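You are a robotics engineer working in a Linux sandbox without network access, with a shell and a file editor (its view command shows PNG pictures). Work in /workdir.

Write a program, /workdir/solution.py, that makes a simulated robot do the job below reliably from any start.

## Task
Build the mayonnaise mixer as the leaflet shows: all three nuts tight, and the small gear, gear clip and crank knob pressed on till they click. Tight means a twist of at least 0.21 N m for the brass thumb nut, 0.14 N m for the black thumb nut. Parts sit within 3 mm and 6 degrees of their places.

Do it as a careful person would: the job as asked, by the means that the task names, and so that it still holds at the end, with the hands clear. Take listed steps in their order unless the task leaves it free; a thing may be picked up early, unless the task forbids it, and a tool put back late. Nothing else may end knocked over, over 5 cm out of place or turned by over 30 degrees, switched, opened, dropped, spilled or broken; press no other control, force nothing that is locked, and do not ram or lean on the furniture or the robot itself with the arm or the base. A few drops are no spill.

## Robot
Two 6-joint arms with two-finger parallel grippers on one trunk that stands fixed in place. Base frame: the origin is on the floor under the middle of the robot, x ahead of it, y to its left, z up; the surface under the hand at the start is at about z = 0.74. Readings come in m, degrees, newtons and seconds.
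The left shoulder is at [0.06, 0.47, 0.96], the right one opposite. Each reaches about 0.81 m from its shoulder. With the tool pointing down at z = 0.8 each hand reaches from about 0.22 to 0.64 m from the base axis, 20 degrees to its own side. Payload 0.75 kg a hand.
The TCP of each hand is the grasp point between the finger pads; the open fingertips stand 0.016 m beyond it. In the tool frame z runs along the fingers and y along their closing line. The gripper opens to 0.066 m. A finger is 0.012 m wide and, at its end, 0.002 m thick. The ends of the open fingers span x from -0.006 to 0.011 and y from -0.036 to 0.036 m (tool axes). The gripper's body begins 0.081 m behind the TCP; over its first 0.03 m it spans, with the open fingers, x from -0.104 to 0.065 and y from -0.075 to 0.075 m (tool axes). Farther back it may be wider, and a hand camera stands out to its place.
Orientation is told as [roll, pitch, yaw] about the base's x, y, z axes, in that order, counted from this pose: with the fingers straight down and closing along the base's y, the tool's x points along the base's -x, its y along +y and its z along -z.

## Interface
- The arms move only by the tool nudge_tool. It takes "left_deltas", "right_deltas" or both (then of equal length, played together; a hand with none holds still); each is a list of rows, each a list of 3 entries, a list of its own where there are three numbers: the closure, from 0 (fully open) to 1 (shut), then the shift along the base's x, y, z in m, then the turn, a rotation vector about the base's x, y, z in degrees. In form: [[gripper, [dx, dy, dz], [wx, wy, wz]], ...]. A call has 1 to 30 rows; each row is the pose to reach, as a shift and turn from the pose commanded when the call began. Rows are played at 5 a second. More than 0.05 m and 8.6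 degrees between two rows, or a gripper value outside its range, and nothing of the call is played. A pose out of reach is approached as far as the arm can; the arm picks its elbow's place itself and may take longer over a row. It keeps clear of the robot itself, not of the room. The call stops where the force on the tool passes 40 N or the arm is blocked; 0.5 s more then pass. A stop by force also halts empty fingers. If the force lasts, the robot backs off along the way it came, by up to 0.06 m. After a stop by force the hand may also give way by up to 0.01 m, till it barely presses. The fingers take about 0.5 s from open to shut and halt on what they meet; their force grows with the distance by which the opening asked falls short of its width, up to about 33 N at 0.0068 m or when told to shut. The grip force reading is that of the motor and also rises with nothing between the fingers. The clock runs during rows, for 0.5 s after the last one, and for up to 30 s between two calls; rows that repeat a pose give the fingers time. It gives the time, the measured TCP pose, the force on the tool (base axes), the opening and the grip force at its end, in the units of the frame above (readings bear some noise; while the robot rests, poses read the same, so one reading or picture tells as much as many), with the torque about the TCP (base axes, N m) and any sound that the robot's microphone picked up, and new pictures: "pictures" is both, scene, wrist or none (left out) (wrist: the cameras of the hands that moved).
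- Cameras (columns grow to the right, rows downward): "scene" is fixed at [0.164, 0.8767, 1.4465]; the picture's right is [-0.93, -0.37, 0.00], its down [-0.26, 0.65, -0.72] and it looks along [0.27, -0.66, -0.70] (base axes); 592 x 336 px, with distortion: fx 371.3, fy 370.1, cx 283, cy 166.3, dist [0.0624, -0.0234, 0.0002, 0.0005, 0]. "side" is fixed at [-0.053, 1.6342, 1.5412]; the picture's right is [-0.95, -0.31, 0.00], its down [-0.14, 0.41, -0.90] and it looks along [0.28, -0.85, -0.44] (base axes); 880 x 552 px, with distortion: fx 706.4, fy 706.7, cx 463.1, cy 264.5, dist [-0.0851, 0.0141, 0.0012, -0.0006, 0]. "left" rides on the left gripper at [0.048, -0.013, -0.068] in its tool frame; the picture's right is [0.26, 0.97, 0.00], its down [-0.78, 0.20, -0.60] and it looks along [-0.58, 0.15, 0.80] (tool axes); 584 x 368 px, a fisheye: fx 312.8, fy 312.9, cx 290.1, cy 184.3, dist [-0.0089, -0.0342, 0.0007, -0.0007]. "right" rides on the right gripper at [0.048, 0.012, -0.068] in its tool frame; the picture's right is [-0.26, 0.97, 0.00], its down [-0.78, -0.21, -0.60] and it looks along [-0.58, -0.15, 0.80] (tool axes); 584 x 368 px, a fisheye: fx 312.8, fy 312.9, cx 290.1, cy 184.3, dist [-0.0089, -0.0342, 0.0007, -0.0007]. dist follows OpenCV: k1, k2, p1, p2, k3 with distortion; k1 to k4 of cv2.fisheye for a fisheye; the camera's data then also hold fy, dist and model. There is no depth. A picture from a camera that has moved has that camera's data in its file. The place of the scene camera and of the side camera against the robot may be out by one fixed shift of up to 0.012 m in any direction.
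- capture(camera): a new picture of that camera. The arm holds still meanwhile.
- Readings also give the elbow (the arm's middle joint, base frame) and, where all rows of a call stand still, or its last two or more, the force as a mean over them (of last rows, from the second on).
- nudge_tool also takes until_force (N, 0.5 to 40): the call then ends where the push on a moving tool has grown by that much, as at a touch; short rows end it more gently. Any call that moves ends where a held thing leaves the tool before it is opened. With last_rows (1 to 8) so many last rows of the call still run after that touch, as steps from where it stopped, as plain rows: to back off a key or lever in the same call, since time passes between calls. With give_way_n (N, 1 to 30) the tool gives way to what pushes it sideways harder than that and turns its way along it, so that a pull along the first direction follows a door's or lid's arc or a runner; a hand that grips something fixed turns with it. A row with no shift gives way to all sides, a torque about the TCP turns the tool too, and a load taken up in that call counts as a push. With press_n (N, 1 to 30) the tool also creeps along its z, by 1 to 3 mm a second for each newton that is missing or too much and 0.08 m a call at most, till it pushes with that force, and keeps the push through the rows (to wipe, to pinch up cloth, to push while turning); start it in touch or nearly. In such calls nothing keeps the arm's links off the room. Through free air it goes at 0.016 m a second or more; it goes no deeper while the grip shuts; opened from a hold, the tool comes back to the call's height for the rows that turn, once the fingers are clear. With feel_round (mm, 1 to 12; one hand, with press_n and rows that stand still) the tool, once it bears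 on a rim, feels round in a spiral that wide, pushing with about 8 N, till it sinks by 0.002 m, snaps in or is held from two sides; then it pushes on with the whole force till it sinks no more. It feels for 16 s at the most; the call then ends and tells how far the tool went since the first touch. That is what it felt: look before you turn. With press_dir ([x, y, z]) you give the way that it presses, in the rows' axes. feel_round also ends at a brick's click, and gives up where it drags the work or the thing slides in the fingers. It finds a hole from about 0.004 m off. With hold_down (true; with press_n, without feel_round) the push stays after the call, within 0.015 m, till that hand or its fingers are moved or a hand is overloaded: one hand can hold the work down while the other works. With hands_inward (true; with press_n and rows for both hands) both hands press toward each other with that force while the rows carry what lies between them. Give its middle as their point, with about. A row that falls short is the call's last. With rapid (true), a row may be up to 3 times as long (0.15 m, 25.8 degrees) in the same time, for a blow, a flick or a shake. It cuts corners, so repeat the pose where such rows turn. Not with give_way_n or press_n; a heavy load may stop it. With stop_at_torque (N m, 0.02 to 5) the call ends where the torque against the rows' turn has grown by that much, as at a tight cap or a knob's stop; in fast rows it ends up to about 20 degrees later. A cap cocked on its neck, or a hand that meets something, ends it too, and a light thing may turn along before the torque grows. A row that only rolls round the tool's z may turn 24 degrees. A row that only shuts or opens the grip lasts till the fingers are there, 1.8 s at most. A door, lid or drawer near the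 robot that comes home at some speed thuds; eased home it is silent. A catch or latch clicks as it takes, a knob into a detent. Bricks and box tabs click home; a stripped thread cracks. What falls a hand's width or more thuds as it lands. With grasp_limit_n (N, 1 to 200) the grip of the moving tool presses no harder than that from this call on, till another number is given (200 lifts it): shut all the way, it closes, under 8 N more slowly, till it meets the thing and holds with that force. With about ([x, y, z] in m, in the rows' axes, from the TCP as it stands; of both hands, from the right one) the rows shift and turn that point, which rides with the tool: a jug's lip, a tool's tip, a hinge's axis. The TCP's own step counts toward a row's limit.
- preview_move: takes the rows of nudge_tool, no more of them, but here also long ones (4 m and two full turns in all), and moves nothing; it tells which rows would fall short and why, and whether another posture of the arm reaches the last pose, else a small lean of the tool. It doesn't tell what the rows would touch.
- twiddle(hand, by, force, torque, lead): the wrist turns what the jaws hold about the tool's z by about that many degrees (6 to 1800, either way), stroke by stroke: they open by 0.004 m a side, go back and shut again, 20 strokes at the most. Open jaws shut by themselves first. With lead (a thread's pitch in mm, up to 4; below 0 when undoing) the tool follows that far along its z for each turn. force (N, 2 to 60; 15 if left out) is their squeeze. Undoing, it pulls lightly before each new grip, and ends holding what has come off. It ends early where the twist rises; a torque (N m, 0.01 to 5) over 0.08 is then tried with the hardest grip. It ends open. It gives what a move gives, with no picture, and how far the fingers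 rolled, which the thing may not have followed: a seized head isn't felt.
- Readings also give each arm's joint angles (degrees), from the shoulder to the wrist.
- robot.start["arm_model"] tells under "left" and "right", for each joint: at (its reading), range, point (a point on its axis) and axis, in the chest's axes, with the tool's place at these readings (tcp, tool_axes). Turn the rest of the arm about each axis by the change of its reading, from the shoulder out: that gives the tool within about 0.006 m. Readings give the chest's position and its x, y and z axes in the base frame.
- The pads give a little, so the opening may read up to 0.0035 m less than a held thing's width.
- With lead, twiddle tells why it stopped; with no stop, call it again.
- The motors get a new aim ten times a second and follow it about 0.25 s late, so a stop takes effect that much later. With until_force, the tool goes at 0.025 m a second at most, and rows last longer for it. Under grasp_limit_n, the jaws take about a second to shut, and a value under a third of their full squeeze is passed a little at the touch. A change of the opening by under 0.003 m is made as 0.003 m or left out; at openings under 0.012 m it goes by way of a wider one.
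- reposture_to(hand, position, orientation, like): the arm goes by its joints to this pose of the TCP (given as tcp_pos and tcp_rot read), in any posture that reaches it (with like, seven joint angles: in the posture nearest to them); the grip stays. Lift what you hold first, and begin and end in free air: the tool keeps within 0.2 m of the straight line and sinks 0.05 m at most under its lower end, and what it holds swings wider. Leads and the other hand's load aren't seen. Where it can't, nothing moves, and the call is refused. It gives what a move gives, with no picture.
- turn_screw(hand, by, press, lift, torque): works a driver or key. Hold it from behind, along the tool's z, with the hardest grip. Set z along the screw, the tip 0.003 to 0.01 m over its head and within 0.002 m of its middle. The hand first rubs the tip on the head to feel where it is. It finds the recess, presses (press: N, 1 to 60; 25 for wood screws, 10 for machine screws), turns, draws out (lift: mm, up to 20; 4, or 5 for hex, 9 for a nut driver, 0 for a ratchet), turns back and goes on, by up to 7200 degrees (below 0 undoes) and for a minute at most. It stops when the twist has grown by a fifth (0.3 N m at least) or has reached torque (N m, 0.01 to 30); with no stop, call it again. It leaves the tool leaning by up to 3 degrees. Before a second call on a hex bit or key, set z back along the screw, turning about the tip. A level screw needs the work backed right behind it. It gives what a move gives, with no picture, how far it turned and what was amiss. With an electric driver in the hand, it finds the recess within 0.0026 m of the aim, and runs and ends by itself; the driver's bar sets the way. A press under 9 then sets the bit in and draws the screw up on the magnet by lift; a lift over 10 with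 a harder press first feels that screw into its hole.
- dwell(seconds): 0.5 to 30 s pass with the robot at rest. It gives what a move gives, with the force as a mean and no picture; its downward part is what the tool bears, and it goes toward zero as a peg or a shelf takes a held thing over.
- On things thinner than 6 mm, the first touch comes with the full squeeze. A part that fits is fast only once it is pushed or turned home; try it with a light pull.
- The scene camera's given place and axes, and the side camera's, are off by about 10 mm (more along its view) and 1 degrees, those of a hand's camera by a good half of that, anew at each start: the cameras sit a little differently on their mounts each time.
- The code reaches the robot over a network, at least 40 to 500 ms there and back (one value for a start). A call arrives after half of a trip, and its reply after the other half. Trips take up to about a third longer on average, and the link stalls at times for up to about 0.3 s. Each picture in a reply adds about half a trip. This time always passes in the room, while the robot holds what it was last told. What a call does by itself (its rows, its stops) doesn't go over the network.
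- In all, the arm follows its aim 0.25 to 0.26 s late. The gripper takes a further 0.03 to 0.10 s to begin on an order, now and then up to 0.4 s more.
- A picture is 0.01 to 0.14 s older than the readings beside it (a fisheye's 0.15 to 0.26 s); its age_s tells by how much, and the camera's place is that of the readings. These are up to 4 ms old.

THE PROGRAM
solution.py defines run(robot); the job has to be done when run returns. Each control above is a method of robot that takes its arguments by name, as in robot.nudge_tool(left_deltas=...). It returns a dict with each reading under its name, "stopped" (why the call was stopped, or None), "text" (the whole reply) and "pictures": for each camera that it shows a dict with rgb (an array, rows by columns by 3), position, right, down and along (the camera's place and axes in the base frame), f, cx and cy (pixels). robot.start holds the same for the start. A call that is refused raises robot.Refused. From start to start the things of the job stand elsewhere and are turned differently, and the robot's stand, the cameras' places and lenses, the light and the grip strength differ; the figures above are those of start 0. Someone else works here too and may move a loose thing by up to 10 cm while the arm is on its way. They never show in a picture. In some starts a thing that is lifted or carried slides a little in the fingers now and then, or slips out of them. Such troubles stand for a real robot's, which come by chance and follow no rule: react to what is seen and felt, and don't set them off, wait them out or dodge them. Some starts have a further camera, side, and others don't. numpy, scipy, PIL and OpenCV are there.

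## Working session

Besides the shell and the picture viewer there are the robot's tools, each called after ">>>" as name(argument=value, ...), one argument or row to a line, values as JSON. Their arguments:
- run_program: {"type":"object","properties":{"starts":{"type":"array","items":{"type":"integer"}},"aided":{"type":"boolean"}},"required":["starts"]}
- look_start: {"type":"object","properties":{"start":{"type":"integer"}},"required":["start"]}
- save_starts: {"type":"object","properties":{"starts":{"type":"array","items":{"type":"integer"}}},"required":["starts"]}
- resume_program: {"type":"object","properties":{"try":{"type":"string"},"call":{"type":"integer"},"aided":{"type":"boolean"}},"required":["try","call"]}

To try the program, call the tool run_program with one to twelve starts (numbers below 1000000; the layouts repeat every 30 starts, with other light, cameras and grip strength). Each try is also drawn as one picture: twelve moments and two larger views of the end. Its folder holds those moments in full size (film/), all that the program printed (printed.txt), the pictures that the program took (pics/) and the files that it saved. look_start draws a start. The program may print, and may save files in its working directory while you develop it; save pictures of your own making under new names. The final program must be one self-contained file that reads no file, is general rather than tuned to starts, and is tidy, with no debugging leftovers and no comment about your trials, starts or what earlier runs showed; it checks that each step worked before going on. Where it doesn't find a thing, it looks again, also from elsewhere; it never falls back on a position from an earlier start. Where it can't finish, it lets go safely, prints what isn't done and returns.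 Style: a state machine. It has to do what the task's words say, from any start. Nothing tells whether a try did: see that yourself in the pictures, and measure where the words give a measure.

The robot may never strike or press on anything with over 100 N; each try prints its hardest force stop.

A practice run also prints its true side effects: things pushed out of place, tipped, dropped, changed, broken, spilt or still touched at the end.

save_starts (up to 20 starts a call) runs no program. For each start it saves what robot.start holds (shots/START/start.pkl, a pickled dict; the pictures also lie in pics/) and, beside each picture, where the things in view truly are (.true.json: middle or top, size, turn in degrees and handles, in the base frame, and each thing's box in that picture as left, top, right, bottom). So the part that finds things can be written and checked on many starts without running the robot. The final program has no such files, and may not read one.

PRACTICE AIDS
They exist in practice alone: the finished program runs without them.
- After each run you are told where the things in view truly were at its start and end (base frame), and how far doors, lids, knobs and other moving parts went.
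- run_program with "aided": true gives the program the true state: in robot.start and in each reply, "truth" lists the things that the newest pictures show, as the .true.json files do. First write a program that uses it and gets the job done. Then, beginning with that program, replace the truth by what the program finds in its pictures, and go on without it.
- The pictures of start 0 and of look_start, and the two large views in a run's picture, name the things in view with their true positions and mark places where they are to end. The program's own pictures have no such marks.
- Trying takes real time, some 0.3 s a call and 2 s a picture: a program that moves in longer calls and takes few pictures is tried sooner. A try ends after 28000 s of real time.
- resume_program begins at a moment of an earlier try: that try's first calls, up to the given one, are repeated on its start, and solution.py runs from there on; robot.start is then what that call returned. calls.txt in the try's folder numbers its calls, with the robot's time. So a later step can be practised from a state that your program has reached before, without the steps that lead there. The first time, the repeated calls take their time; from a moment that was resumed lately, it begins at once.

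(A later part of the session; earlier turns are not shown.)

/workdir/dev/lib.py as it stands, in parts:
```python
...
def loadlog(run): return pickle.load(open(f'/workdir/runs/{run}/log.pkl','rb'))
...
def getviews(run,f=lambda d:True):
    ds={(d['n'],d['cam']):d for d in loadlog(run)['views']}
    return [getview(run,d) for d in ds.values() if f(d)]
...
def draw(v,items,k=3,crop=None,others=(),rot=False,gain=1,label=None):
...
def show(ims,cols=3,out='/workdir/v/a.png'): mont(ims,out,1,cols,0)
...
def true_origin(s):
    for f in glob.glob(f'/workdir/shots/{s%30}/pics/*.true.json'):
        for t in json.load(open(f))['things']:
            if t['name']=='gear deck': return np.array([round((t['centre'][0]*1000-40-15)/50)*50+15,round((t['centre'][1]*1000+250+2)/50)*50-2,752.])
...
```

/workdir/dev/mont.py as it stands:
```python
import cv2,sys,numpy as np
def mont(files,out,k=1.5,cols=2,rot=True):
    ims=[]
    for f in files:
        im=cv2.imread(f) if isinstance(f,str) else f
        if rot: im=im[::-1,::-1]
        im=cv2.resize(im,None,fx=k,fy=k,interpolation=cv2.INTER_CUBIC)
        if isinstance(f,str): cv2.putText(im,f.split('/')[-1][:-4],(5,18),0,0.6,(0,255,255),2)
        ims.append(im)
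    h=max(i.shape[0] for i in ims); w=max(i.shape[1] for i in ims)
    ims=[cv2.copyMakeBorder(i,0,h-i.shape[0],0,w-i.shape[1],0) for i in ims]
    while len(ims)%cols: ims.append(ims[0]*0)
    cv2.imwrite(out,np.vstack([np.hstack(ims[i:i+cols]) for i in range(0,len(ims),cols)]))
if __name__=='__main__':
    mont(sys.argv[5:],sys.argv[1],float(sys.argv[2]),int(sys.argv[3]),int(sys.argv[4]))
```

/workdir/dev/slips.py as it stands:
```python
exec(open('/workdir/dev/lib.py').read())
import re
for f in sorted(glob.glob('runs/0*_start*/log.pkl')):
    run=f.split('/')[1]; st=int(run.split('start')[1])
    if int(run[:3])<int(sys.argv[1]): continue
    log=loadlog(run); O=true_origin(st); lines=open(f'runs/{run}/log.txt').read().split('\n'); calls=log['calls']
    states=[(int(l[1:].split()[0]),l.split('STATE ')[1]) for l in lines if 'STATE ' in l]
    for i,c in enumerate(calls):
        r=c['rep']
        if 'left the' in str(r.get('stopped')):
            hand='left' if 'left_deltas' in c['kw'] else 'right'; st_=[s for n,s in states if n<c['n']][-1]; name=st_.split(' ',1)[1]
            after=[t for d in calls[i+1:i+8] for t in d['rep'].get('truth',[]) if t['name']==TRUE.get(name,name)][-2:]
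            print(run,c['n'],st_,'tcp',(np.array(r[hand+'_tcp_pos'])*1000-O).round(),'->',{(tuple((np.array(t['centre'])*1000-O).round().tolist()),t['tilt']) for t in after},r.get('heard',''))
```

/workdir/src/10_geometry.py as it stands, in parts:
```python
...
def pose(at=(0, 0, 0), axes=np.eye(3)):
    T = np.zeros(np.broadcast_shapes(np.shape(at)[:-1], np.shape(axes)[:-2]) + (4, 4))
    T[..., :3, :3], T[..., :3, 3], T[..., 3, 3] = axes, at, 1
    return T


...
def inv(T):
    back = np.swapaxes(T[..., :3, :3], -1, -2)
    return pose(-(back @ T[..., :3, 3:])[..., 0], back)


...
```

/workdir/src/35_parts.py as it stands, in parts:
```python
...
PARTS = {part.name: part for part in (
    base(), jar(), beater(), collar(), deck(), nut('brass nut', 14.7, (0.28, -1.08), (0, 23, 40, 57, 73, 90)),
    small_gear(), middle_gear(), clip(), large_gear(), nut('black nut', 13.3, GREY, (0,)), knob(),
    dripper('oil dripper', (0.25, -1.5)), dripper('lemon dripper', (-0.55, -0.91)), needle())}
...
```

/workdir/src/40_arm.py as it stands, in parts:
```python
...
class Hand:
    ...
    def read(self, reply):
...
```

>>> run_program(
  starts=[64,65,66,68,69,70,71,72,73,74,76,81],
  aided=true,
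)

```text
start 64: the program ran to its end; ended at 1876 s after 782 calls; force stops 0; side effects: none; picture: runs/026_start64/film.png
truly, at the start (base frame, m): mixer jar middle [0.575, 0.138, 0.789], turned -90.0 degrees; beater middle [0.436, 0.147, 0.808], turned -76.0 degrees; splash collar middle [0.619, 0.291, 0.759], turned 38.0 degrees; gear deck middle [0.554, -0.302, 0.785], turned -90.0 degrees; middle gear middle [0.648, -0.304, 0.757], turned 45.0 degrees; large gear middle [0.399, -0.242, 0.763], turned -90.0 degrees; oil dripper middle [0.481, 0.339, 0.778], turned -15.0 degrees; drip needle middle [0.358, 0.209, 0.758], turned -25.0 degrees; lemon dripper middle [0.388, 0.369, 0.766], turned 117.0 degrees; drip needle middle [0.365, 0.324, 0.758], turned -17.0 degrees; brass thumb nut middle [0.369, -0.318, 0.759], turned 17.0 degrees; brass thumb nut middle [0.518, -0.439, 0.759], turned 115.0 degrees; small gear middle [0.667, -0.155, 0.75], turned 16.0 degrees; gear clip middle [0.41, -0.093, 0.759], turned 75.0 degrees; black thumb nut middle [0.39, -0.052, 0.759], turned -90.0 degrees; crank knob middle [0.418, 0.023, 0.763], turned 16.0 degrees
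truly, at the end (base frame, m): mixer jar middle [0.512, -0.056, 0.807], turned -94.0 degrees; beater middle [0.512, -0.055, 0.831], turned 26.0 degrees; splash collar middle [0.511, -0.055, 0.845], turned -38.0 degrees; gear deck middle [0.547, -0.057, 0.881], turned -93.0 degrees; middle gear middle [0.545, -0.057, 0.875], turned 52.0 degrees; large gear middle [0.605, -0.061, 0.881], turned -101.0 degrees; oil dripper middle [0.486, -0.029, 0.885], turned -127.0 degrees; drip needle middle [0.485, -0.077, 0.899], turned 37.0 degrees; lemon dripper middle [0.483, -0.077, 0.885], turned -81.0 degrees; drip needle middle [0.485, -0.027, 0.899], turned 53.0 degrees; brass thumb nut middle [0.503, 0.031, 0.877], turned -76.0 degrees; brass thumb nut middle [0.491, -0.139, 0.877], turned 121.0 degrees; small gear middle [0.512, -0.055, 0.881], turned 30.0 degrees; gear clip middle [0.545, -0.057, 0.888], turned 116.0 degrees; black thumb nut middle [0.606, -0.061, 0.9], turned -42.0 degrees; crank knob middle [0.634, -0.066, 0.906], turned 21.0 degrees
Setback: the black nut is not where it was.
built

start 65: the program ran to its end; ended at 1815 s after 701 calls; force stops 0; side effects: none; picture: runs/026_start65/film.png
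truly, at the start (base frame, m): mixer jar middle [0.525, 0.088, 0.789], turned -90.0 degrees; beater middle [0.385, 0.078, 0.808], turned -90.0 degrees; splash collar middle [0.56, 0.225, 0.759], turned -89.0 degrees; gear deck middle [0.505, -0.352, 0.785], turned -90.0 degrees; middle gear middle [0.561, -0.513, 0.753], turned -67.0 degrees; large gear middle [0.349, -0.292, 0.763], turned -90.0 degrees; oil dripper middle [0.41, 0.173, 0.779], turned -90.0 degrees; drip needle middle [0.31, 0.155, 0.758], turned -145.0 degrees; lemon dripper middle [0.417, 0.32, 0.766], turned -17.0 degrees; drip needle middle [0.606, 0.4, 0.746], turned 98.0 degrees; brass thumb nut middle [0.47, -0.485, 0.759], turned -143.0 degrees; brass thumb nut middle [0.415, -0.51, 0.753], turned -7.0 degrees; small gear middle [0.613, -0.145, 0.75], turned 156.0 degrees; gear clip middle [0.34, -0.167, 0.759], turned -90.0 degrees; black thumb nut middle [0.339, -0.069, 0.759], turned 109.0 degrees; crank knob middle [0.351, 0.012, 0.763], turned 70.0 degrees
truly, at the end (base frame, m): mixer jar middle [0.461, -0.102, 0.807], turned -60.0 degrees; beater middle [0.462, -0.102, 0.831], turned -114.0 degrees; splash collar middle [0.46, -0.103, 0.845], turned -176.0 degrees; gear deck middle [0.497, -0.102, 0.881], turned -89.0 degrees; middle gear middle [0.495, -0.103, 0.875], turned -19.0 degrees; large gear middle [0.556, -0.102, 0.881], turned -88.0 degrees; oil dripper middle [0.435, -0.08, 0.885], turned -29.0 degrees; drip needle middle [0.434, -0.127, 0.899], turned 42.0 degrees; lemon dripper middle [0.435, -0.127, 0.885], turned 36.0 degrees; drip needle middle [0.434, -0.081, 0.899], turned 106.0 degrees; brass thumb nut middle [0.446, -0.017, 0.877], turned 176.0 degrees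; brass thumb nut middle [0.449, -0.187, 0.877], turned 86.0 degrees; small gear middle [0.462, -0.102, 0.881], turned 116.0 degrees; gear clip middle [0.495, -0.102, 0.888], turned -16.0 degrees; black thumb nut middle [0.556, -0.101, 0.9], turned 143.0 degrees; crank knob middle [0.585, -0.101, 0.906], turned -146.0 degrees
Setback: the jar is not where it was.
built

start 66: the program ran to its end; ended at 1876 s after 760 calls; force stops 0; side effects: mixer oil cup on the floor; picture: runs/026_start66/film.png
truly, at the start (base frame, m): mixer jar middle [0.525, 0.088, 0.789], turned -90.0 degrees; beater middle [0.337, 0.089, 0.808], turned 65.0 degrees; splash collar middle [0.549, 0.226, 0.759], turned 86.0 degrees; gear deck middle [0.504, -0.352, 0.785], turned -90.0 degrees; middle gear middle [0.721, -0.383, 0.745], turned -5.0 degrees; large gear middle [0.334, -0.264, 0.763], turned -1.0 degrees; oil dripper middle [0.312, 0.232, 0.778], turned -36.0 degrees; drip needle middle [0.38, 0.206, 0.758], turned 162.0 degrees; lemon dripper middle [0.333, 0.284, 0.778], turned 87.0 degrees; drip needle middle [0.314, 0.165, 0.758], turned -118.0 degrees; brass thumb nut middle [0.334, -0.432, 0.759], turned -92.0 degrees; brass thumb nut middle [0.356, -0.511, 0.753], turned -67.0 degrees; small gear middle [0.624, -0.365, 0.75], turned -25.0 degrees; gear clip middle [0.367, -0.155, 0.759], turned -157.0 degrees; black thumb nut middle [0.34, -0.102, 0.759], turned -90.0 degrees; crank knob middle [0.34, -0.037, 0.781], turned -90.0 degrees
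truly, at the end (base frame, m): mixer jar middle [0.46, -0.101, 0.807], turned -136.0 degrees; beater middle [0.46, -0.102, 0.831], turned 32.0 degrees; splash collar middle [0.459, -0.1, 0.845], turned -1.0 degrees; gear deck middle [0.495, -0.103, 0.881], turned -90.0 degrees; middle gear middle [0.494, -0.102, 0.875], turned -9.0 degrees; large gear middle [0.554, -0.103, 0.881], turned -88.0 degrees; oil dripper middle [0.345, -0.19, 0.015], turned 75.0 degrees; drip needle middle [0.431, -0.078, 0.854], turned -165.0 degrees; lemon dripper middle [0.433, -0.126, 0.885], turned -75.0 degrees; drip needle middle [0.433, -0.128, 0.899], turned 46.0 degrees; brass thumb nut middle [0.446, -0.018, 0.877], turned 172.0 degrees; brass thumb nut middle [0.447, -0.188, 0.877], turned 36.0 degrees; small gear middle [0.46, -0.103, 0.881], turned 41.0 degrees; gear clip middle [0.494, -0.103, 0.888], turned -82.0 degrees; black thumb nut middle [0.554, -0.102, 0.9], turned -34.0 degrees; crank knob middle [0.583, -0.102, 0.906], turned -57.0 degrees
Setback: the needle is not in its place.
Setback: the needle is not in its place.
Setback: the needle is not in its place.
Setback: the needle is not in its place.
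Setback: the needle is not in its place.
Setback: the needle is not in its place.
Not done: ['needle']

start 68: the program ran to its end; ended at 3601 s after 1070 calls; force stops 1, the hardest at 40 N; side effects: none; picture: runs/026_start68/film.png
truly, at the start (base frame, m): mixer jar middle [0.54, 0.239, 0.789], turned 73.0 degrees; beater middle [0.351, 0.238, 0.81], turned -122.0 degrees; splash collar middle [0.594, 0.454, 0.754], turned 64.0 degrees; gear deck middle [0.505, -0.202, 0.785], turned -90.0 degrees; middle gear middle [0.544, -0.25, 0.757], turned -44.0 degrees; large gear middle [0.349, -0.142, 0.763], turned -90.0 degrees; oil dripper middle [0.286, 0.503, 0.755], turned -3.0 degrees; drip needle middle [0.331, 0.404, 0.758], turned 109.0 degrees; lemon dripper middle [0.43, 0.369, 0.778], turned -72.0 degrees; drip needle middle [0.447, 0.576, 0.752], turned -36.0 degrees; brass thumb nut middle [0.3, -0.266, 0.759], turned 96.0 degrees; brass thumb nut middle [0.296, -0.317, 0.759], turned -161.0 degrees; small gear middle [0.559, -0.382, 0.75], turned -161.0 degrees; gear clip middle [0.34, -0.017, 0.759], turned -90.0 degrees; black thumb nut middle [0.358, 0.027, 0.759], turned -155.0 degrees; crank knob middle [0.34, 0.113, 0.781], turned -90.0 degrees
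truly, at the end (base frame, m): mixer jar middle [0.435, 0.059, 0.807], turned 34.0 degrees; beater middle [0.326, 0.217, 0.813], turned -55.0 degrees; splash collar middle [0.509, 0.033, 0.827], turned 144.0 degrees; gear deck middle [0.613, -0.045, 0.779], turned -85.0 degrees; middle gear middle [0.597, 0.0, 0.745], turned 7.0 degrees; large gear middle [0.332, -0.138, 0.763], turned -85.0 degrees; oil dripper middle [0.413, 0.073, 0.805], turned 28.0 degrees; drip needle middle [0.275, 0.403, 0.758], turned 113.0 degrees; lemon dripper middle [0.44, 0.025, 0.801], turned 68.0 degrees; drip needle middle [0.45, 0.073, 0.781], turned 107.0 degrees; brass thumb nut middle [0.4, -0.107, 0.759], turned 163.0 degrees; brass thumb nut middle [0.508, -0.137, 0.759], turned -18.0 degrees; small gear middle [0.398, 0.055, 0.785], turned -108.0 degrees; gear clip middle [0.486, -0.007, 0.778], turned -75.0 degrees; black thumb nut middle [0.657, 0.225, 0.754], turned 76.0 degrees; crank knob middle [0.361, -0.135, 0.788], turned -37.0 degrees
ake the brass nut.
Setback: the brass nut is not where it was.
Setback: the fingers missed the brass nut.
Setback: the small gear is not in its place.
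Setback: the small gear is not in its place.
Setback: the small gear is not where it was.
Setback: there is no way to take the small gear.
Setback: there is no way to take the small gear.
Setback: the small gear is not where it was.
Setback: the middle gear does not go home.
Setback: the middle gear is not in its place.
Setback: the middle gear is not in its place.
Setback: the middle gear is not to be seen.
Setback: there is no way to take the middle gear.
Setback: the middle gear is not where it was.
Setback: the clip is not where it was.
Setback: the clip is not in its place.
Setback: the clip is not in its place.
Setback: the clip is not where it was.
Setback: the clip is not where it was.
Setback: the clip is not where it was.
Setback: the large gear is not before the fingers.
Setback: the large gear is not before the fingers.
Setback: the large gear is not before the fingers.
Setback: the large gear is not before the fingers.
Setback: the large gear is not where it was.
Setback: the large gear is not before the fingers.
Setback: the black nut is not where it was.
Setback: the black nut is not in its place.
Setback: the black nut is not in its place.
Setback: the black nut is not where it was.
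Setback: there is no way to take the black nut.
Setback: the black nut is not before the fingers.
Setback: the knob is not where it was.
Setback: the oil dripper is not in its place.
Setback: the oil dripper is not in its place.
Setback: there is no way to take the oil dripper.
Setback: the oil dripper is not where it was.
Setback: the oil dripper is not to be seen.
Setback: the oil dripper is not where it was.
Setback: the lemon dripper is not where it was.
Setback: the lemon dripper is not in its place.
Setback: the lemon dripper is not in its place.
Setback: the lemon dripper is not to be seen.
Setback: the lemon dripper is not to be seen.
Setback: the lemon dripper is not where it was.
Setback: the needle is not in its place.
Setback: the needle is not in its place.
Setback: the needle is not where it was.
Setback: the needle is not where it was.
Setback: the needle is not before the fingers.
Setback: the fingers missed the needle.
Not done: ['needle', 'beater', 'collar', 'deck', 'brass nut', 'brass nut', 'small gear', 'middle gear', 'clip', 'large gear', 'black nut', 'oil dripper', 'lemon dripper', 'needle']

start 69: the program ran to its end; ended at 1667 s after 618 calls; force stops 0; side effects: none; picture: runs/026_start69/film.png
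truly, at the start (base frame, m): mixer jar middle [0.525, 0.038, 0.789], turned -90.0 degrees; beater middle [0.341, 0.022, 0.808], turned 164.0 degrees; splash collar middle [0.538, 0.23, 0.759], turned 103.0 degrees; gear deck middle [0.505, -0.402, 0.785], turned -90.0 degrees; middle gear middle [0.594, -0.556, 0.754], turned -46.0 degrees; large gear middle [0.349, -0.342, 0.763], turned -90.0 degrees; oil dripper middle [0.312, 0.267, 0.766], turned 20.0 degrees; drip needle middle [0.378, 0.116, 0.758], turned 18.0 degrees; lemon dripper middle [0.364, 0.244, 0.778], turned -116.0 degrees; drip needle middle [0.32, 0.095, 0.758], turned 166.0 degrees; brass thumb nut middle [0.419, -0.549, 0.759], turned -32.0 degrees; brass thumb nut middle [0.359, -0.543, 0.759], turned 19.0 degrees; small gear middle [0.545, -0.324, 0.762], turned -90.0 degrees; gear clip middle [0.36, -0.051, 0.759], turned 114.0 degrees; black thumb nut middle [0.35, -0.134, 0.759], turned 8.0 degrees; crank knob middle [0.34, -0.087, 0.781], turned -90.0 degrees
truly, at the end (base frame, m): mixer jar middle [0.465, -0.153, 0.807], turned -74.0 degrees; beater middle [0.465, -0.153, 0.831], turned 174.0 degrees; splash collar middle [0.464, -0.153, 0.845], turned 165.0 degrees; gear deck middle [0.499, -0.153, 0.881], turned -89.0 degrees; middle gear middle [0.497, -0.152, 0.875], turned 19.0 degrees; large gear middle [0.558, -0.153, 0.881], turned -101.0 degrees; oil dripper middle [0.436, -0.129, 0.885], turned -100.0 degrees; drip needle middle [0.438, -0.178, 0.899], turned -140.0 degrees; lemon dripper middle [0.436, -0.177, 0.885], turned -161.0 degrees; drip needle middle [0.435, -0.128, 0.899], turned 60.0 degrees; brass thumb nut middle [0.45, -0.238, 0.877], turned 114.0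 degrees; brass thumb nut middle [0.449, -0.068, 0.877], turned 141.0 degrees; small gear middle [0.465, -0.153, 0.881], turned -44.0 degrees; gear clip middle [0.497, -0.153, 0.888], turned -156.0 degrees; black thumb nut middle [0.558, -0.152, 0.9], turned -7.0 degrees; crank knob middle [0.586, -0.158, 0.906], turned -40.0 degrees
built

start 70: the program ran to its end; ended at 1760 s after 770 calls; force stops 0; side effects: none; picture: runs/026_start70/film.png
truly, at the start (base frame, m): mixer jar middle [0.525, 0.088, 0.789], turned -90.0 degrees; beater middle [0.329, 0.085, 0.808], turned 91.0 degrees; splash collar middle [0.525, 0.233, 0.759], turned -90.0 degrees; gear deck middle [0.505, -0.352, 0.785], turned -90.0 degrees; middle gear middle [0.606, -0.479, 0.753], turned -160.0 degrees; large gear middle [0.349, -0.292, 0.763], turned -90.0 degrees; oil dripper middle [0.386, 0.196, 0.778], turned -138.0 degrees; drip needle middle [0.387, 0.248, 0.758], turned 157.0 degrees; lemon dripper middle [0.488, 0.325, 0.766], turned -164.0 degrees; drip needle middle [0.334, 0.341, 0.746], turned -11.0 degrees; brass thumb nut middle [0.379, -0.498, 0.759], turned -94.0 degrees; brass thumb nut middle [0.443, -0.488, 0.759], turned -72.0 degrees; small gear middle [0.633, -0.365, 0.75], turned 107.0 degrees; gear clip middle [0.355, -0.166, 0.759], turned -159.0 degrees; black thumb nut middle [0.34, -0.102, 0.759], turned -90.0 degrees; crank knob middle [0.335, -0.001, 0.762], turned 173.0 degrees
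truly, at the end (base frame, m): mixer jar middle [0.462, -0.101, 0.807], turned -134.0 degrees; beater middle [0.463, -0.102, 0.831], turned 55.0 degrees; splash collar middle [0.461, -0.101, 0.845], turned -179.0 degrees; gear deck middle [0.498, -0.103, 0.881], turned -90.0 degrees; middle gear middle [0.496, -0.102, 0.875], turned -137.0 degrees; large gear middle [0.556, -0.104, 0.881], turned -93.0 degrees; oil dripper middle [0.435, -0.079, 0.885], turned 116.0 degrees; drip needle middle [0.437, -0.127, 0.899], turned 49.0 degrees; lemon dripper middle [0.435, -0.126, 0.885], turned -135.0 degrees; drip needle middle [0.436, -0.081, 0.899], turned 80.0 degrees; brass thumb nut middle [0.447, -0.187, 0.877], turned 83.0 degrees; brass thumb nut middle [0.448, -0.017, 0.877], turned -130.0 degrees; small gear middle [0.463, -0.104, 0.881], turned 106.0 degrees; gear clip middle [0.496, -0.103, 0.888], turned -97.0 degrees; black thumb nut middle [0.557, -0.103, 0.9], turned -45.0 degrees; crank knob middle [0.585, -0.105, 0.906], turned -89.0 degrees
Setback: the brass nut is not in its place.
Setback: the brass nut is not in its place.
Setback: the fingers missed the clip.
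Setback: the clip is not where it was.
built

start 71: the program ran to its end; ended at 1709 s after 694 calls; force stops 0; side effects: none; picture: runs/026_start71/film.png
truly, at the start (base frame, m): mixer jar middle [0.55, 0.179, 0.789], turned 5.0 degrees; beater middle [0.385, 0.178, 0.808], turned -90.0 degrees; splash collar middle [0.586, 0.365, 0.757], turned -134.0 degrees; gear deck middle [0.505, -0.252, 0.785], turned -90.0 degrees; middle gear middle [0.575, -0.361, 0.757], turned -81.0 degrees; large gear middle [0.349, -0.192, 0.763], turned -90.0 degrees; oil dripper middle [0.329, 0.433, 0.766], turned 106.0 degrees; drip needle middle [0.397, 0.296, 0.758], turned -76.0 degrees; lemon dripper middle [0.403, 0.368, 0.778], turned 92.0 degrees; drip needle middle [0.302, 0.31, 0.757], turned -70.0 degrees; brass thumb nut middle [0.373, -0.401, 0.759], turned 153.0 degrees; brass thumb nut middle [0.328, -0.342, 0.759], turned 52.0 degrees; small gear middle [0.617, -0.271, 0.75], turned -16.0 degrees; gear clip middle [0.359, -0.046, 0.759], turned 112.0 degrees; black thumb nut middle [0.34, -0.002, 0.759], turned -90.0 degrees; crank knob middle [0.358, 0.047, 0.762], turned 79.0 degrees
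truly, at the end (base frame, m): mixer jar middle [0.463, -0.008, 0.807], turned -29.0 degrees; beater middle [0.464, -0.009, 0.831], turned -177.0 degrees; splash collar middle [0.462, -0.007, 0.845], turned 177.0 degrees; gear deck middle [0.5, -0.012, 0.881], turned -95.0 degrees; middle gear middle [0.498, -0.012, 0.875], turned -133.0 degrees; large gear middle [0.559, -0.018, 0.881], turned -100.0 degrees; oil dripper middle [0.439, 0.017, 0.885], turned 173.0 degrees; drip needle middle [0.437, -0.031, 0.899], turned -16.0 degrees; lemon dripper middle [0.435, -0.03, 0.885], turned -153.0 degrees; drip needle middle [0.438, 0.017, 0.899], turned 88.0 degrees; brass thumb nut middle [0.443, -0.092, 0.877], turned 102.0 degrees; brass thumb nut middle [0.458, 0.077, 0.877], turned -42.0 degrees; small gear middle [0.465, -0.009, 0.881], turned 6.0 degrees; gear clip middle [0.499, -0.012, 0.888], turned 108.0 degrees; black thumb nut middle [0.559, -0.018, 0.9], turned -32.0 degrees; crank knob middle [0.588, -0.023, 0.906], turned -67.0 degrees
Setback: the fingers missed the knob.
built

start 72: the program ran to its end; ended at 2384 s after 1040 calls; force stops 0; side effects: none; picture: runs/026_start72/film.png
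truly, at the start (base frame, m): mixer jar middle [0.559, 0.19, 0.789], turned 155.0 degrees; beater middle [0.387, 0.16, 0.808], turned 10.0 degrees; splash collar middle [0.626, 0.357, 0.755], turned 37.0 degrees; gear deck middle [0.555, -0.302, 0.785], turned -90.0 degrees; middle gear middle [0.708, -0.278, 0.745], turned 117.0 degrees; large gear middle [0.415, -0.258, 0.763], turned 88.0 degrees; oil dripper middle [0.485, 0.32, 0.778], turned 55.0 degrees; drip needle middle [0.37, 0.246, 0.758], turned -8.0 degrees; lemon dripper middle [0.385, 0.396, 0.755], turned -178.0 degrees; drip needle middle [0.349, 0.295, 0.757], turned 164.0 degrees; brass thumb nut middle [0.382, -0.382, 0.759], turned 106.0 degrees; brass thumb nut middle [0.489, -0.446, 0.759], turned -2.0 degrees; small gear middle [0.595, -0.224, 0.762], turned -90.0 degrees; gear clip middle [0.413, -0.118, 0.759], turned 165.0 degrees; black thumb nut middle [0.39, -0.052, 0.759], turned -90.0 degrees; crank knob middle [0.498, 0.087, 0.763], turned 94.0 degrees
truly, at the end (base frame, m): mixer jar middle [0.516, -0.054, 0.807], turned 76.0 degrees; beater middle [0.318, 0.084, 0.768], turned -152.0 degrees; splash collar middle [0.514, -0.053, 0.845], turned 50.0 degrees; gear deck middle [0.551, -0.055, 0.881], turned -92.0 degrees; middle gear middle [0.549, -0.055, 0.875], turned 108.0 degrees; large gear middle [0.61, -0.058, 0.881], turned -94.0 degrees; oil dripper middle [0.49, -0.029, 0.885], turned -47.0 degrees; drip needle middle [0.488, -0.079, 0.899], turned 71.0 degrees; lemon dripper middle [0.488, -0.077, 0.885], turned -2.0 degrees; drip needle middle [0.488, -0.029, 0.899], turned 27.0 degrees; brass thumb nut middle [0.505, 0.031, 0.877], turned -148.0 degrees; brass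 thumb nut middle [0.498, -0.139, 0.877], turned 11.0 degrees; small gear middle [0.509, -0.056, 0.88], turned -95.0 degrees; gear clip middle [0.55, -0.055, 0.888], turned -138.0 degrees; black thumb nut middle [0.61, -0.058, 0.9], turned -48.0 degrees; crank knob middle [0.639, -0.059, 0.906], turned -123.0 degrees
Setback: the beater is not where it was.
Setback: the beater is not where it was.
Setback: the beater is not to be seen.
Setback: the beater is not to be seen.
Setback: the beater is not where it was.
Setback: the beater is not where it was.
Setback: the small gear did not click.
Setback: the small gear did not click.
Setback: the small gear did not click.
Setback: the small gear did not click.
Setback: the small gear did not click.
Setback: the small gear did not click.
Not done: ['beater', 'small gear']

start 73: the program ran to its end; ended at 1805 s after 806 calls; force stops 0; side effects: none; picture: runs/026_start73/film.png
truly, at the start (base frame, m): mixer jar middle [0.575, 0.138, 0.789], turned -90.0 degrees; beater middle [0.429, 0.105, 0.808], turned -173.0 degrees; splash collar middle [0.62, 0.283, 0.759], turned 179.0 degrees; gear deck middle [0.555, -0.302, 0.785], turned -90.0 degrees; middle gear middle [0.663, -0.362, 0.751], turned -47.0 degrees; large gear middle [0.399, -0.242, 0.763], turned -90.0 degrees; oil dripper middle [0.415, 0.387, 0.766], turned -100.0 degrees; drip needle middle [0.504, 0.291, 0.758], turned -116.0 degrees; lemon dripper middle [0.492, 0.385, 0.766], turned -44.0 degrees; drip needle middle [0.439, 0.297, 0.758], turned 152.0 degrees; brass thumb nut middle [0.357, -0.14, 0.759], turned 73.0 degrees; brass thumb nut middle [0.438, -0.353, 0.759], turned -7.0 degrees; small gear middle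 [0.595, -0.224, 0.762], turned -90.0 degrees; gear clip middle [0.393, -0.094, 0.759], turned -173.0 degrees; black thumb nut middle [0.39, -0.052, 0.759], turned -90.0 degrees; crank knob middle [0.392, 0.001, 0.762], turned 91.0 degrees
truly, at the end (base frame, m): mixer jar middle [0.515, -0.052, 0.807], turned -90.0 degrees; beater middle [0.515, -0.052, 0.831], turned 142.0 degrees; splash collar middle [0.513, -0.052, 0.845], turned 89.0 degrees; gear deck middle [0.551, -0.054, 0.881], turned -92.0 degrees; middle gear middle [0.549, -0.053, 0.875], turned -6.0 degrees; large gear middle [0.609, -0.056, 0.881], turned -92.0 degrees; oil dripper middle [0.488, -0.027, 0.885], turned 125.0 degrees; drip needle middle [0.488, -0.074, 0.899], turned 31.0 degrees; lemon dripper middle [0.487, -0.075, 0.885], turned -33.0 degrees; drip needle middle [0.49, -0.028, 0.899], turned 91.0 degrees; brass thumb nut middle [0.504, 0.032, 0.877], turned 55.0 degrees; brass thumb nut middle [0.498, -0.138, 0.877], turned 16.0 degrees; small gear middle [0.515, -0.052, 0.881], turned -83.0 degrees; gear clip middle [0.549, -0.054, 0.888], turned -129.0 degrees; black thumb nut middle [0.61, -0.056, 0.9], turned -19.0 degrees; crank knob middle [0.638, -0.056, 0.906], turned -121.0 degrees
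Setback: the black nut is not before the fingers.
Setback: the black nut is not where it was.
Setback: the black nut is not in its place.
built

start 74: the program ran to its end; ended at 1908 s after 816 calls; force stops 0; side effects: none; picture: runs/026_start74/film.png
truly, at the start (base frame, m): mixer jar middle [0.525, 0.188, 0.789], turned -90.0 degrees; beater middle [0.361, 0.176, 0.808], turned 163.0 degrees; splash collar middle [0.542, 0.402, 0.758], turned 120.0 degrees; gear deck middle [0.505, -0.252, 0.785], turned -90.0 degrees; middle gear middle [0.599, -0.377, 0.755], turned 48.0 degrees; large gear middle [0.352, -0.173, 0.763], turned 99.0 degrees; oil dripper middle [0.519, 0.286, 0.778], turned 180.0 degrees; drip needle middle [0.315, 0.308, 0.758], turned 20.0 degrees; lemon dripper middle [0.315, 0.352, 0.778], turned 156.0 degrees; drip needle middle [0.351, 0.253, 0.758], turned 140.0 degrees; brass thumb nut middle [0.319, -0.355, 0.759], turned -176.0 degrees; brass thumb nut middle [0.427, -0.41, 0.754], turned -26.0 degrees; small gear middle [0.636, -0.273, 0.75], turned 172.0 degrees; gear clip middle [0.34, -0.067, 0.759], turned -90.0 degrees; black thumb nut middle [0.357, -0.023, 0.759], turned -159.0 degrees; crank knob middle [0.358, 0.087, 0.763], turned -83.0 degrees
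truly, at the end (base frame, m): mixer jar middle [0.468, 0.001, 0.807], turned -133.0 degrees; beater middle [0.468, 0.0, 0.831], turned 83.0 degrees; splash collar middle [0.467, 0.0, 0.845], turned 5.0 degrees; gear deck middle [0.503, 0.001, 0.881], turned -88.0 degrees; middle gear middle [0.501, 0.002, 0.875], turned 71.0 degrees; large gear middle [0.562, 0.003, 0.881], turned -91.0 degrees; oil dripper middle [0.439, 0.022, 0.885], turned 122.0 degrees; drip needle middle [0.44, 0.021, 0.899], turned -133.0 degrees; lemon dripper middle [0.441, -0.025, 0.885], turned -64.0 degrees; drip needle middle [0.441, -0.024, 0.899], turned 78.0 degrees; brass thumb nut middle [0.45, 0.085, 0.877], turned 82.0 degrees; brass thumb nut middle [0.456, -0.085, 0.877], turned 83.0 degrees; small gear middle [0.468, 0.0, 0.881], turned -153.0 degrees; gear clip middle [0.502, 0.001, 0.888], turned -87.0 degrees; black thumb nut middle [0.562, 0.004, 0.9], turned -177.0 degrees; crank knob middle [0.591, 0.003, 0.906], turned 135.0 degrees
Setback: the needle is not in its place.
Setback: the needle is not in its place.
Setback: the needle is not in its place.
built

start 76: the program ran to its end; ended at 1540 s after 661 calls; force stops 0; side effects: none; picture: runs/026_start76/film.png
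truly, at the start (base frame, m): mixer jar middle [0.475, 0.188, 0.789], turned -90.0 degrees; beater middle [0.335, 0.178, 0.808], turned -90.0 degrees; splash collar middle [0.512, 0.333, 0.759], turned 97.0 degrees; gear deck middle [0.455, -0.252, 0.785], turned -90.0 degrees; middle gear middle [0.537, -0.353, 0.757], turned 138.0 degrees; large gear middle [0.313, -0.172, 0.763], turned 9.0 degrees; oil dripper middle [0.404, 0.355, 0.778], turned -123.0 degrees; drip needle middle [0.382, 0.402, 0.77], turned 100.0 degrees; lemon dripper middle [0.325, 0.451, 0.754], turned -3.0 degrees; drip needle middle [0.283, 0.25, 0.758], turned -142.0 degrees; brass thumb nut middle [0.339, -0.366, 0.759], turned -149.0 degrees; brass thumb nut middle [0.395, -0.396, 0.759], turned 50.0 degrees; small gear middle [0.454, -0.415, 0.756], turned 163.0 degrees; gear clip middle [0.29, -0.067, 0.759], turned -90.0 degrees; black thumb nut middle [0.29, -0.002, 0.759], turned -90.0 degrees; crank knob middle [0.29, 0.063, 0.781], turned -90.0 degrees
truly, at the end (base frame, m): mixer jar middle [0.411, -0.005, 0.807], turned -124.0 degrees; beater middle [0.412, -0.006, 0.831], turned -38.0 degrees; splash collar middle [0.41, -0.005, 0.845], turned 5.0 degrees; gear deck middle [0.446, -0.007, 0.881], turned -93.0 degrees; middle gear middle [0.444, -0.007, 0.875], turned -166.0 degrees; large gear middle [0.505, -0.011, 0.881], turned -93.0 degrees; oil dripper middle [0.385, 0.021, 0.885], turned -168.0 degrees; drip needle middle [0.384, 0.021, 0.899], turned 47.0 degrees; lemon dripper middle [0.382, -0.027, 0.885], turned -56.0 degrees; drip needle middle [0.383, -0.029, 0.899], turned 100.0 degrees; brass thumb nut middle [0.402, 0.081, 0.877], turned 76.0 degrees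; brass thumb nut middle [0.381, -0.168, 0.759], turned -84.0 degrees; small gear middle [0.412, -0.006, 0.881], turned -45.0 degrees; gear clip middle [0.445, -0.007, 0.888], turned -93.0 degrees; black thumb nut middle [0.505, -0.01, 0.9], turned -93.0 degrees; crank knob middle [0.534, -0.012, 0.906], turned -92.0 degrees
Setback: the brass nut does not go on.
Setback: the brass nut does not go on.
Setback: the brass nut does not go on.
Setback: the brass nut does not go on.
Setback: the brass nut does not go on.
Setback: the brass nut is not in its place.
Setback: the small gear is not where it was.
Not done: ['brass nut']

start 81: the program ran to its end; ended at 1987 s after 751 calls; force stops 0; side effects: none; picture: runs/026_start81/film.png
truly, at the start (base frame, m): mixer jar middle [0.525, -0.012, 0.789], turned -90.0 degrees; beater middle [0.328, -0.016, 0.808], turned 67.0 degrees; splash collar middle [0.549, 0.173, 0.759], turned 69.0 degrees; gear deck middle [0.505, -0.452, 0.785], turned -90.0 degrees; middle gear middle [0.666, -0.519, 0.745], turned -156.0 degrees; large gear middle [0.349, -0.392, 0.763], turned -90.0 degrees; oil dripper middle [0.381, 0.229, 0.766], turned 173.0 degrees; drip needle middle [0.367, 0.093, 0.758], turned 178.0 degrees; lemon dripper middle [0.433, 0.238, 0.766], turned 111.0 degrees; drip needle middle [0.336, 0.089, 0.758], turned 138.0 degrees; brass thumb nut middle [0.316, -0.494, 0.759], turned -86.0 degrees; brass thumb nut middle [0.322, -0.309, 0.759], turned 64.0 degrees; small gear middle [0.614, -0.16, 0.75], turned 78.0 degrees; gear clip middle [0.35, -0.24, 0.759], turned -14.0 degrees; black thumb nut middle [0.348, -0.188, 0.759], turned 39.0 degrees; crank knob middle [0.34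, -0.137, 0.781], turned -90.0 degrees
truly, at the end (base frame, m): mixer jar middle [0.442, -0.226, 0.807], turned -82.0 degrees; beater middle [0.442, -0.226, 0.831], turned 56.0 degrees; splash collar middle [0.443, -0.226, 0.845], turned 48.0 degrees; gear deck middle [0.477, -0.23, 0.881], turned -96.0 degrees; middle gear middle [0.475, -0.23, 0.875], turned -158.0 degrees; large gear middle [0.535, -0.236, 0.881], turned -96.0 degrees; oil dripper middle [0.416, -0.2, 0.885], turned 19.0 degrees; drip needle middle [0.415, -0.199, 0.899], turned 54.0 degrees; lemon dripper middle [0.411, -0.248, 0.885], turned 120.0 degrees; drip needle middle [0.412, -0.249, 0.899], turned 84.0 degrees; brass thumb nut middle [0.419, -0.309, 0.877], turned -91.0 degrees; brass thumb nut middle [0.435, -0.14, 0.877], turned -120.0 degrees; small gear middle [0.442, -0.226, 0.881], turned 137.0 degrees; gear clip middle [0.475, -0.23, 0.888], turned 145.0 degrees; black thumb nut middle [0.535, -0.236, 0.9], turned 69.0 degrees; crank knob middle [0.564, -0.239, 0.906], turned -111.0 degrees
Setback: the needle is not where it was.
Setback: the fingers missed the needle.
Setback: the needle is not where it was.
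Setback: the needle is not in the fingers.
built
```

```bash
cd /workdir; cp -r src old/src_f
export OMP_NUM_THREADS=1 OPENBLAS_NUM_THREADS=1; python3 dev/slips.py 26 | cut -c1-200; echo; awk '/STATE look_at_part oil/{p=1} p' runs/026_start66/log.txt | cut -c1-170 | head -120
```

```text
026_start68 117 carry_part beater tcp [-144.  140.  198.] -> {((-132.0, 167.0, 61.0), 7)} 
026_start68 134 carry_part beater tcp [-141.  139.  200.] -> {((-135.0, 168.0, 62.0), 10)} 
026_start68 150 carry_part beater tcp [-143.  141.  201.] -> {((-142.0, 173.0, 62.0), 12)} 
026_start68 363 carry_part brass nut tcp [-68. -72. 210.] -> {((-66.0, -154.0, 7.0), 180), ((-173.0, -365.0, 7.0), 0)} thud

[610 1444s cpu147] STATE look_at_part oil dripper
[613 1456s cpu148] spot oil dripper 0.86 450 [ 1.88 -0.91 -2.08] 0.21 -2.09
[613 1456s cpu148] spot lemon dripper 0.87 241 [ 3.08  1.22 -3.2 ] 0.15 -3.21
[613 1456s cpu149] spot needle 0.43 350 [ 0.01 -0.69 -1.28] 83.6 -1.18
[613 1456s cpu150] spot needle 0.56 164 [-0.66 -1.16  0.67] 79.91 -2.14
[613 1456s cpu150] STATE plan_move oil dripper
[613 1456s cpu151] plan left 2.92 least 0.99 1.01 lean -36 [ 0.  0. 42.] 43.8
[613 1456s cpu151] STATE take_part oil dripper
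[614 1462s cpu151] last look 0.82 234 [-0.14  0.5  -1.65  0.45 -0.31  0.  ]
[618 1466s cpu151] gripped 28.1 29.8 [-1.43  1.93  0.42 -0.7  -0.8   0.02] 29.9
[619 1468s cpu151] in hand 0.68 210 28.1 [-0.72  0.46  0.05  0.52  0.02 -0.68]
[619 1468s cpu151] STATE carry_part oil dripper
[621 1474s cpu151] in hand 0.67 210 28.1 [-0.09  0.01  0.01  0.1   0.09 -0.13]
[621 1474s cpu151] parent 0.84 324 [-0.29  0.13  0.29  0.02  0.13 -0.02]
[621 1474s cpu151] STATE fit_part oil dripper
[622 1476s cpu151] aimed [ 0.46  0.14 13.46  0.21  0.27  0.28]
[623 1477s cpu151] entering 0 -3.25 [ 0.58 -0.44]
[624 1479s cpu151] entering 2 -8.71 [-0.88  0.17]
[624 1479s cpu151] STATE seat_part oil dripper
[624 1479s cpu151] seating 3 [-0.88  0.17  2.39  0.27  0.51 -0.04]
[625 1480s cpu151] seating 6 [-0.63  0.16 -0.63  0.47  0.56 -0.15]
[628 1484s cpu151] STATE check_part oil dripper
[631 1496s cpu151] mixer 0.86 667 [-0.36 -1.06  0.47  0.07  0.14  0.1 ] base [-3.99 -0.3 ] 0.48
[631 1496s cpu152] CHECK oil dripper 0.88 350 [ 1.42  1.88 -3.03] 0.15 TRUE [-32  23 133] z [107 160] tilt 0
[631 1496s cpu152] STATE choose_part oil dripper
[631 1496s cpu152] STATE look_at_part lemon dripper
[634 1507s cpu152] spot lemon dripper 0.77 459 [-1.15 -1.37 -2.34] 0.18 -2.36
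[634 1507s cpu152] STATE plan_move lemon dripper
[634 1507s cpu153] plan left 4.12 least 1.0 0.99 lean -44 [ 0.  0. 42.] 43.8
[634 1507s cpu153] STATE take_part lemon dripper
[635 1514s cpu153] last look 0.84 241 [ 0.05  1.71 -2.22  0.17 -0.18  0.  ]
[639 1519s cpu153] gripped 27.7 29.8 [ 0.45  1.02  1.74  0.61 -0.62 -0.22] 30.0
[640 1521s cpu153] in hand 0.68 194 27.7 [-0.61  0.51 -0.24  0.14  1.31 -0.23]
[640 1521s cpu153] STATE carry_part lemon dripper
[642 1529s cpu153] in hand 0.61 194 27.7 [ 0.19 -0.   -0.4  -0.15 -0.83  0.28]
[642 1529s cpu153] parent 0.92 48 [ 0.13 -0.25 -0.41 -0.26  0.05 -0.19]
[642 1529s cpu153] STATE fit_part lemon dripper
[646 1534s cpu153] aimed [ 0.39 -0.43 14.19 -0.21  0.03  0.12]
[647 1536s cpu153] entering 0 -2.33 [ 0.14 -0.58]
[648 1537s cpu153] entering 2 -8.73 [-0.07  0.53]
[648 1537s cpu153] STATE seat_part lemon dripper
[648 1537s cpu153] seating 3 [-0.07  0.53  2.37 -0.34  0.42  0.45]
[649 1539s cpu153] seating 6 [-0.15  0.49  0.35 -0.35  0.47  0.31]
[652 1543s cpu153] STATE check_part lemon dripper
[655 1554s cpu154] mixer 0.84 500 [-0.23 -1.09  0.06  0.05  0.06  0.03] base [-3.99 -0.3 ] 0.48
[655 1554s cpu154] CHECK lemon dripper 0.81 361 [ 0.61  1.73 -2.24] 0.48 TRUE [-32 -25 133] z [107 160] tilt 0
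[655 1554s cpu154] STATE choose_part lemon dripper
[655 1554s cpu154] STATE look_at_part needle
[658 1565s cpu154] spot needle 0.53 407 [-0.13 -1.02 -3.83] 85.45 -1.33
[658 1565s cpu155] spot needle 0.53 164 [-0.57  0.29 -0.11] 83.31 -0.13
[658 1565s cpu155] STATE plan_move needle
[658 1565s cpu156] plan left 5.67 least 2.7 1.19 lean -52 [ 0.  0. 53.] 22.6
[658 1565s cpu156] STATE take_part needle
[659 1571s cpu156] last look 0.7 208 [-0.47  0.18 -0.05  1.65  0.08  0.55]
[663 1575s cpu156] gripped 14.0 15.6 [ 0.25 -0.09  0.17  0.4   0.41  0.46] 30.0
[664 1577s cpu156] in hand 0.43 160 14.4 [ -3.78  -0.37   7.05  -0.95 -25.73   1.51]
[664 1577s cpu156] STATE carry_part needle
[666 1584s cpu156] in hand 0.58 163 14.4 [ 2.82  0.4  -1.98  1.41 12.89 -1.32]
[666 1584s cpu156] parent 0.73 160 [ 0.33 -3.39 -2.79 -0.35 -0.06 -0.  ]
[666 1584s cpu156] STATE fit_part needle
[670 1591s cpu156] aimed [ 1.   -0.95 21.11 -0.28 -0.32  0.35]
[671 1593s cpu156] entering 0 -8.36 [0.24 1.15]
[671 1593s cpu156] STATE seat_part needle
[672 1594s cpu156] seating 3 [ 0.05  1.33 -3.88  0.61 -0.21 -0.18]
[675 1598s cpu156] STATE check_part needle
[678 1609s cpu157] mixer 0.87 503 [-0.24 -1.14  0.96 -0.    0.12  0.02] base [-3.99 -0.3 ] 0.48
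[678 1609s cpu157] CHECK needle 0.05 188 [-3.84 -0.13 -9.12] 2.78 TRUE [-202   20   -6] z [-20   7] tilt 83
[678 1609s cpu157] SETBACK the needle is not in its place
[678 1609s cpu157] STATE recover needle
[678 1609s cpu157] STATE choose_part needle
[678 1609s cpu157] STATE check_part needle
[680 1614s cpu157] mixer 0.9 413 [ 0.22 -0.78  1.14  0.14  0.05  0.01] base [-3.99 -0.3 ] 0.48
[680 1614s cpu157] CHECK needle 0.17 182 [ -1.27  -1.44 -10.22] 1.75 TRUE [-202   20   -6] z [-20   7] tilt 83
[680 1614s cpu157] SETBACK the needle is not in its place
[680 1614s cpu157] STATE recover needle
[680 1614s cpu157] STATE choose_part needle
[680 1614s cpu157] STATE search_part needle
[685 1630s cpu183] claim needle 0.66 [-192.04    0.27   -3.69] True
[685 1630s cpu183] STATE look_at_part needle
[686 1660s cpu183] route 15 -1.55 16.58 52.0 16.58
[688 1670s cpu184] spot needle 0.64 416 [ 0.99  1.   -0.21] 83.06 0.18
[688 1670s cpu184] STATE plan_move needle
[688 1670s cpu185] plan right 5.78 least 2.69 1.19 lean -52 [ 0.  0. 53.] 22.6
[688 1670s cpu185] STATE take_part needle
[689 1677s cpu185] last look 0.66 210 [-0.64  0.13  0.53 -0.67 -0.3   0.7 ]
[694 1682s cpu185] gripped 14.4 15.6 [ 0.86  1.22  0.45 -0.73  0.22 -0.29] 29.5
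[695 1684s cpu185] in hand 0.7 146 14.4 [ 1.89 -0.57 -1.57 -0.02  2.87  0.06]
[695 1684s cpu185] STATE carry_part needle
[698 1693s cpu185] in hand 0.6 142 14.4 [-0.45 -0.31  0.49 -0.75 -1.08  1.88]
[698 1693s cpu185] parent 0.17 59 [-0.76 -0.74  0.64 -0.01  0.1  -0.  ]
[698 1693s cpu185] STATE fit_part needle
[699 1696s cpu185] aimed [-0.41  0.12 16.26 -0.21  0.03 -0.07]
[700 1698s cpu185] entering 0 -4.5 [-0.14  1.04]
[700 1698s cpu185] STATE seat_part needle
[701 1699s cpu185] seating 3 [-0.17  3.32  1.87 -0.14 -0.37 -0.  ]
[702 1701s cpu185] seating 6 [-0.54  4.24  1.94 -0.02  0.04 -0.49]
[703 1706s cpu185] seating 9 [-1.33  4.4   1.52 -0.19  0.25 -0.7 ]
[706 1710s cpu185] STATE check_part needle
[708 1717s cpu186] mixer 0.86 378 [-0.2  -1.29  1.53 -0.12  0.26 -0.01] base [-3.99 -0.3 ] 0.48
[708 1717s cpu186] CHECK needle 0.13 234 [-1.68  2.82 -0.77] 1.7 TRUE [-91  79  15] z [-4 35] tilt 107
[708 1717s cpu186] SETBACK the needle is not in its place
[708 1717s cpu186] STATE recover needle
[708 1717s cpu186] STATE choose_part needle
[708 1717s cpu186] STATE check_part needle
[710 1723s cpu186] mixer 0.87 520 [-0.52 -0.67  1.17  0.03  0.16 -0.06] base [-3.99 -0.3 ] 0.48
[710 1723s cpu186] CHECK needle 0.24 234 [-4.21  4.3  -1.53] 2.23 TRUE [-91  79  15] z [-4 35] tilt 107
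[710 1723s cpu186] SETBACK the needle is not in its place
[710 1723s cpu186] STATE recover needle
[710 1723s cpu186] STATE choose_part needle
[710 1723s cpu186] STATE search_part needle
[715 1742s cpu211] claim needle 0.54 [-104.53   94.27    8.79] True
[715 1742s cpu211] STATE look_at_part needle
[716 1768s cpu211] route 7 -0.7 15.43 15.43 21.6
[717 1772s cpu212] spot needle 0.44 406 [-0.5  -0.14  0.66] 108.79 0.2
[717 1772s cpu212] STATE plan_move needle
[717 1772s cpu212] plan left 6.73 least 3.0 1.19 lean 84 [ 0.  0. 53.] 29.6
[717 1772s cpu212] STATE take_part needle
[717 1772s cpu212] route 13 -1.3 18.57 18.57 26.85
[718 1778s cpu212] last look 0.56 210 [ 1.05 -0.89 -2.24  1.4   1.19 -0.28]
[723 1784s cpu213] gripped 14.0 15.6 [ 0.28  0.58  1.19 -0.21  0.01  0.16] 29.9
```

```bash
cd /workdir; export OMP_NUM_THREADS=1 OPENBLAS_NUM_THREADS=1; cat > dev/track.py <<'EOF'
"""track.py run n0 n1 names... : calls with tcp and the truth of the named things"""
exec(open('/workdir/dev/lib.py').read())
run=sys.argv[1]; O=true_origin(int(run.split('start')[1])); last=None
for c in loadlog(run)['calls']:
    r=c['rep']
    if int(sys.argv[2])<=c['n']<=int(sys.argv[3]) and 'left_tcp_pos' in r:
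        h='left' if 'left_deltas' in c['kw'] else 'right'
        s=' '.join(f"{t['name'][:9]}{(np.array(t['centre'])*1000-O).round().astype(int)}t{t['tilt']}" for t in r.get('truth',[]) if any(n in t['name'] for n in sys.argv[4:]))
        print(c['n'],h[0],len(c['kw'].get(h+'_deltas',[])),(np.array(r[h+'_tcp_pos'])*1000-O).round().astype(int),'op',round(r[h+'_opening']*1000,1),'F',np.round(r[h+'_contact_force']).astype(int),str(r.get('stopped') or '')[:25],r.get('heard','') or '',s if s!=last else '='); last=s
EOF
python3 dev/track.py 026_start66 662 678 oil needle; cat > dev/t2.py <<'EOF'
exec(open('/workdir/dev/lib.py').read())
run='026_start66'
vs=getviews(run,lambda d:d['n'] in (664,666,677,678)); ims=[]
for v in vs:
    it=[(PARTS[v.d['load'][0]].shape,v.pose@inv(v.d['mount'])@v.d['load'][1])] if v.d['load'] else []
    ims.append(draw(v,it,1.5,label=v.n,gain=1.3))
show(ims,2)
EOF
python3 dev/t2.py
```

```text
662 l 1 [-83 344  24] op 22.6 F [-2  2  4]   oil dripp[-32  23 133]t0 drip need[-85 307   6]t83 drip need[-151  266    6]t83
663 l 1 [-82 343  24] op 14.0 F [-3  1  4]   =
664 l 7 [-85 343  58] op 14.4 F [ 2  0 -5]   oil dripp[-32  23 133]t0 drip need[-87 308  34]t73 drip need[-151  266    6]t83
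665 l 24 [-44  42 245] op 14.4 F [-3  7 -1]   oil dripp[-32  23 133]t0 drip need[-46  37 208]t15 drip need[-151  266    6]t83
666 l 4 [-41  40 238] op 14.4 F [-1  2  2]   oil dripp[-32  23 133]t0 drip need[-43  35 200]t15 drip need[-151  266    6]t83
667 l 14 [-38  34 200] op 14.4 F [  7 -12   1]   oil dripp[-42  25 139]t45 drip need[-49  31 173]t43 drip need[-151  266    6]t83
668 l 2 [-37  35 198] op 14.4 F [-1  3  6]   oil dripp[-42  26 139]t45 drip need[-48  32 172]t45 drip need[-151  266    6]t83
669 l 1 [-38  36 193] op 14.4 F [-2  2  4]   oil dripp[-42  26 139]t46 drip need[-51  34 169]t51 drip need[-151  266    6]t83
670 l 1 [-37  35 200] op 14.4 F [ 4 -6 -1]  thud oil dripp[-167   40   24]t51 drip need[-49  33 176]t51 drip need[-151  266    6]t83
671 l 6 [-37  36 185] op 14.4 F [ 1 -1  4]  thud, thud, thud oil dripp[-118  -79 -737]t89 drip need[-50  34 161]t52 drip need[-151  266    6]t83
672 l 2 [-38  37 175] op 14.4 F [0 0 3]   oil dripp[-121  -88 -737]t90 drip need[-50  34 151]t52 drip need[-151  266    6]t83
673 l 1 [-38  38 169] op 14.4 F [-3  6  1]   oil dripp[-120  -88 -737]t90 drip need[-51  37 145]t52 drip need[-151  266    6]t83
674 l 1 [-39  40 168] op 22.2 F [-1  3  0]  thud oil dripp[-120  -88 -737]t90 drip need[-162   45    8]t89 drip need[-151  266    6]t83
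675 l 5 [-58  55 197] op 22.2 F [  6 -11  -2]   oil dripp[-120  -88 -737]t90 drip need[-202   20   -6]t83 drip need[-151  266    6]t83
676 l 17 [-209  511  395] op 22.2 F [ 3 -3  3]   =
677 r 14 [-57 -10 225] op 37.4 F [-7 -6 -1]   =
678 r 16 [-26 -27 205] op 37.4 F [-7 -3  0]   =
```

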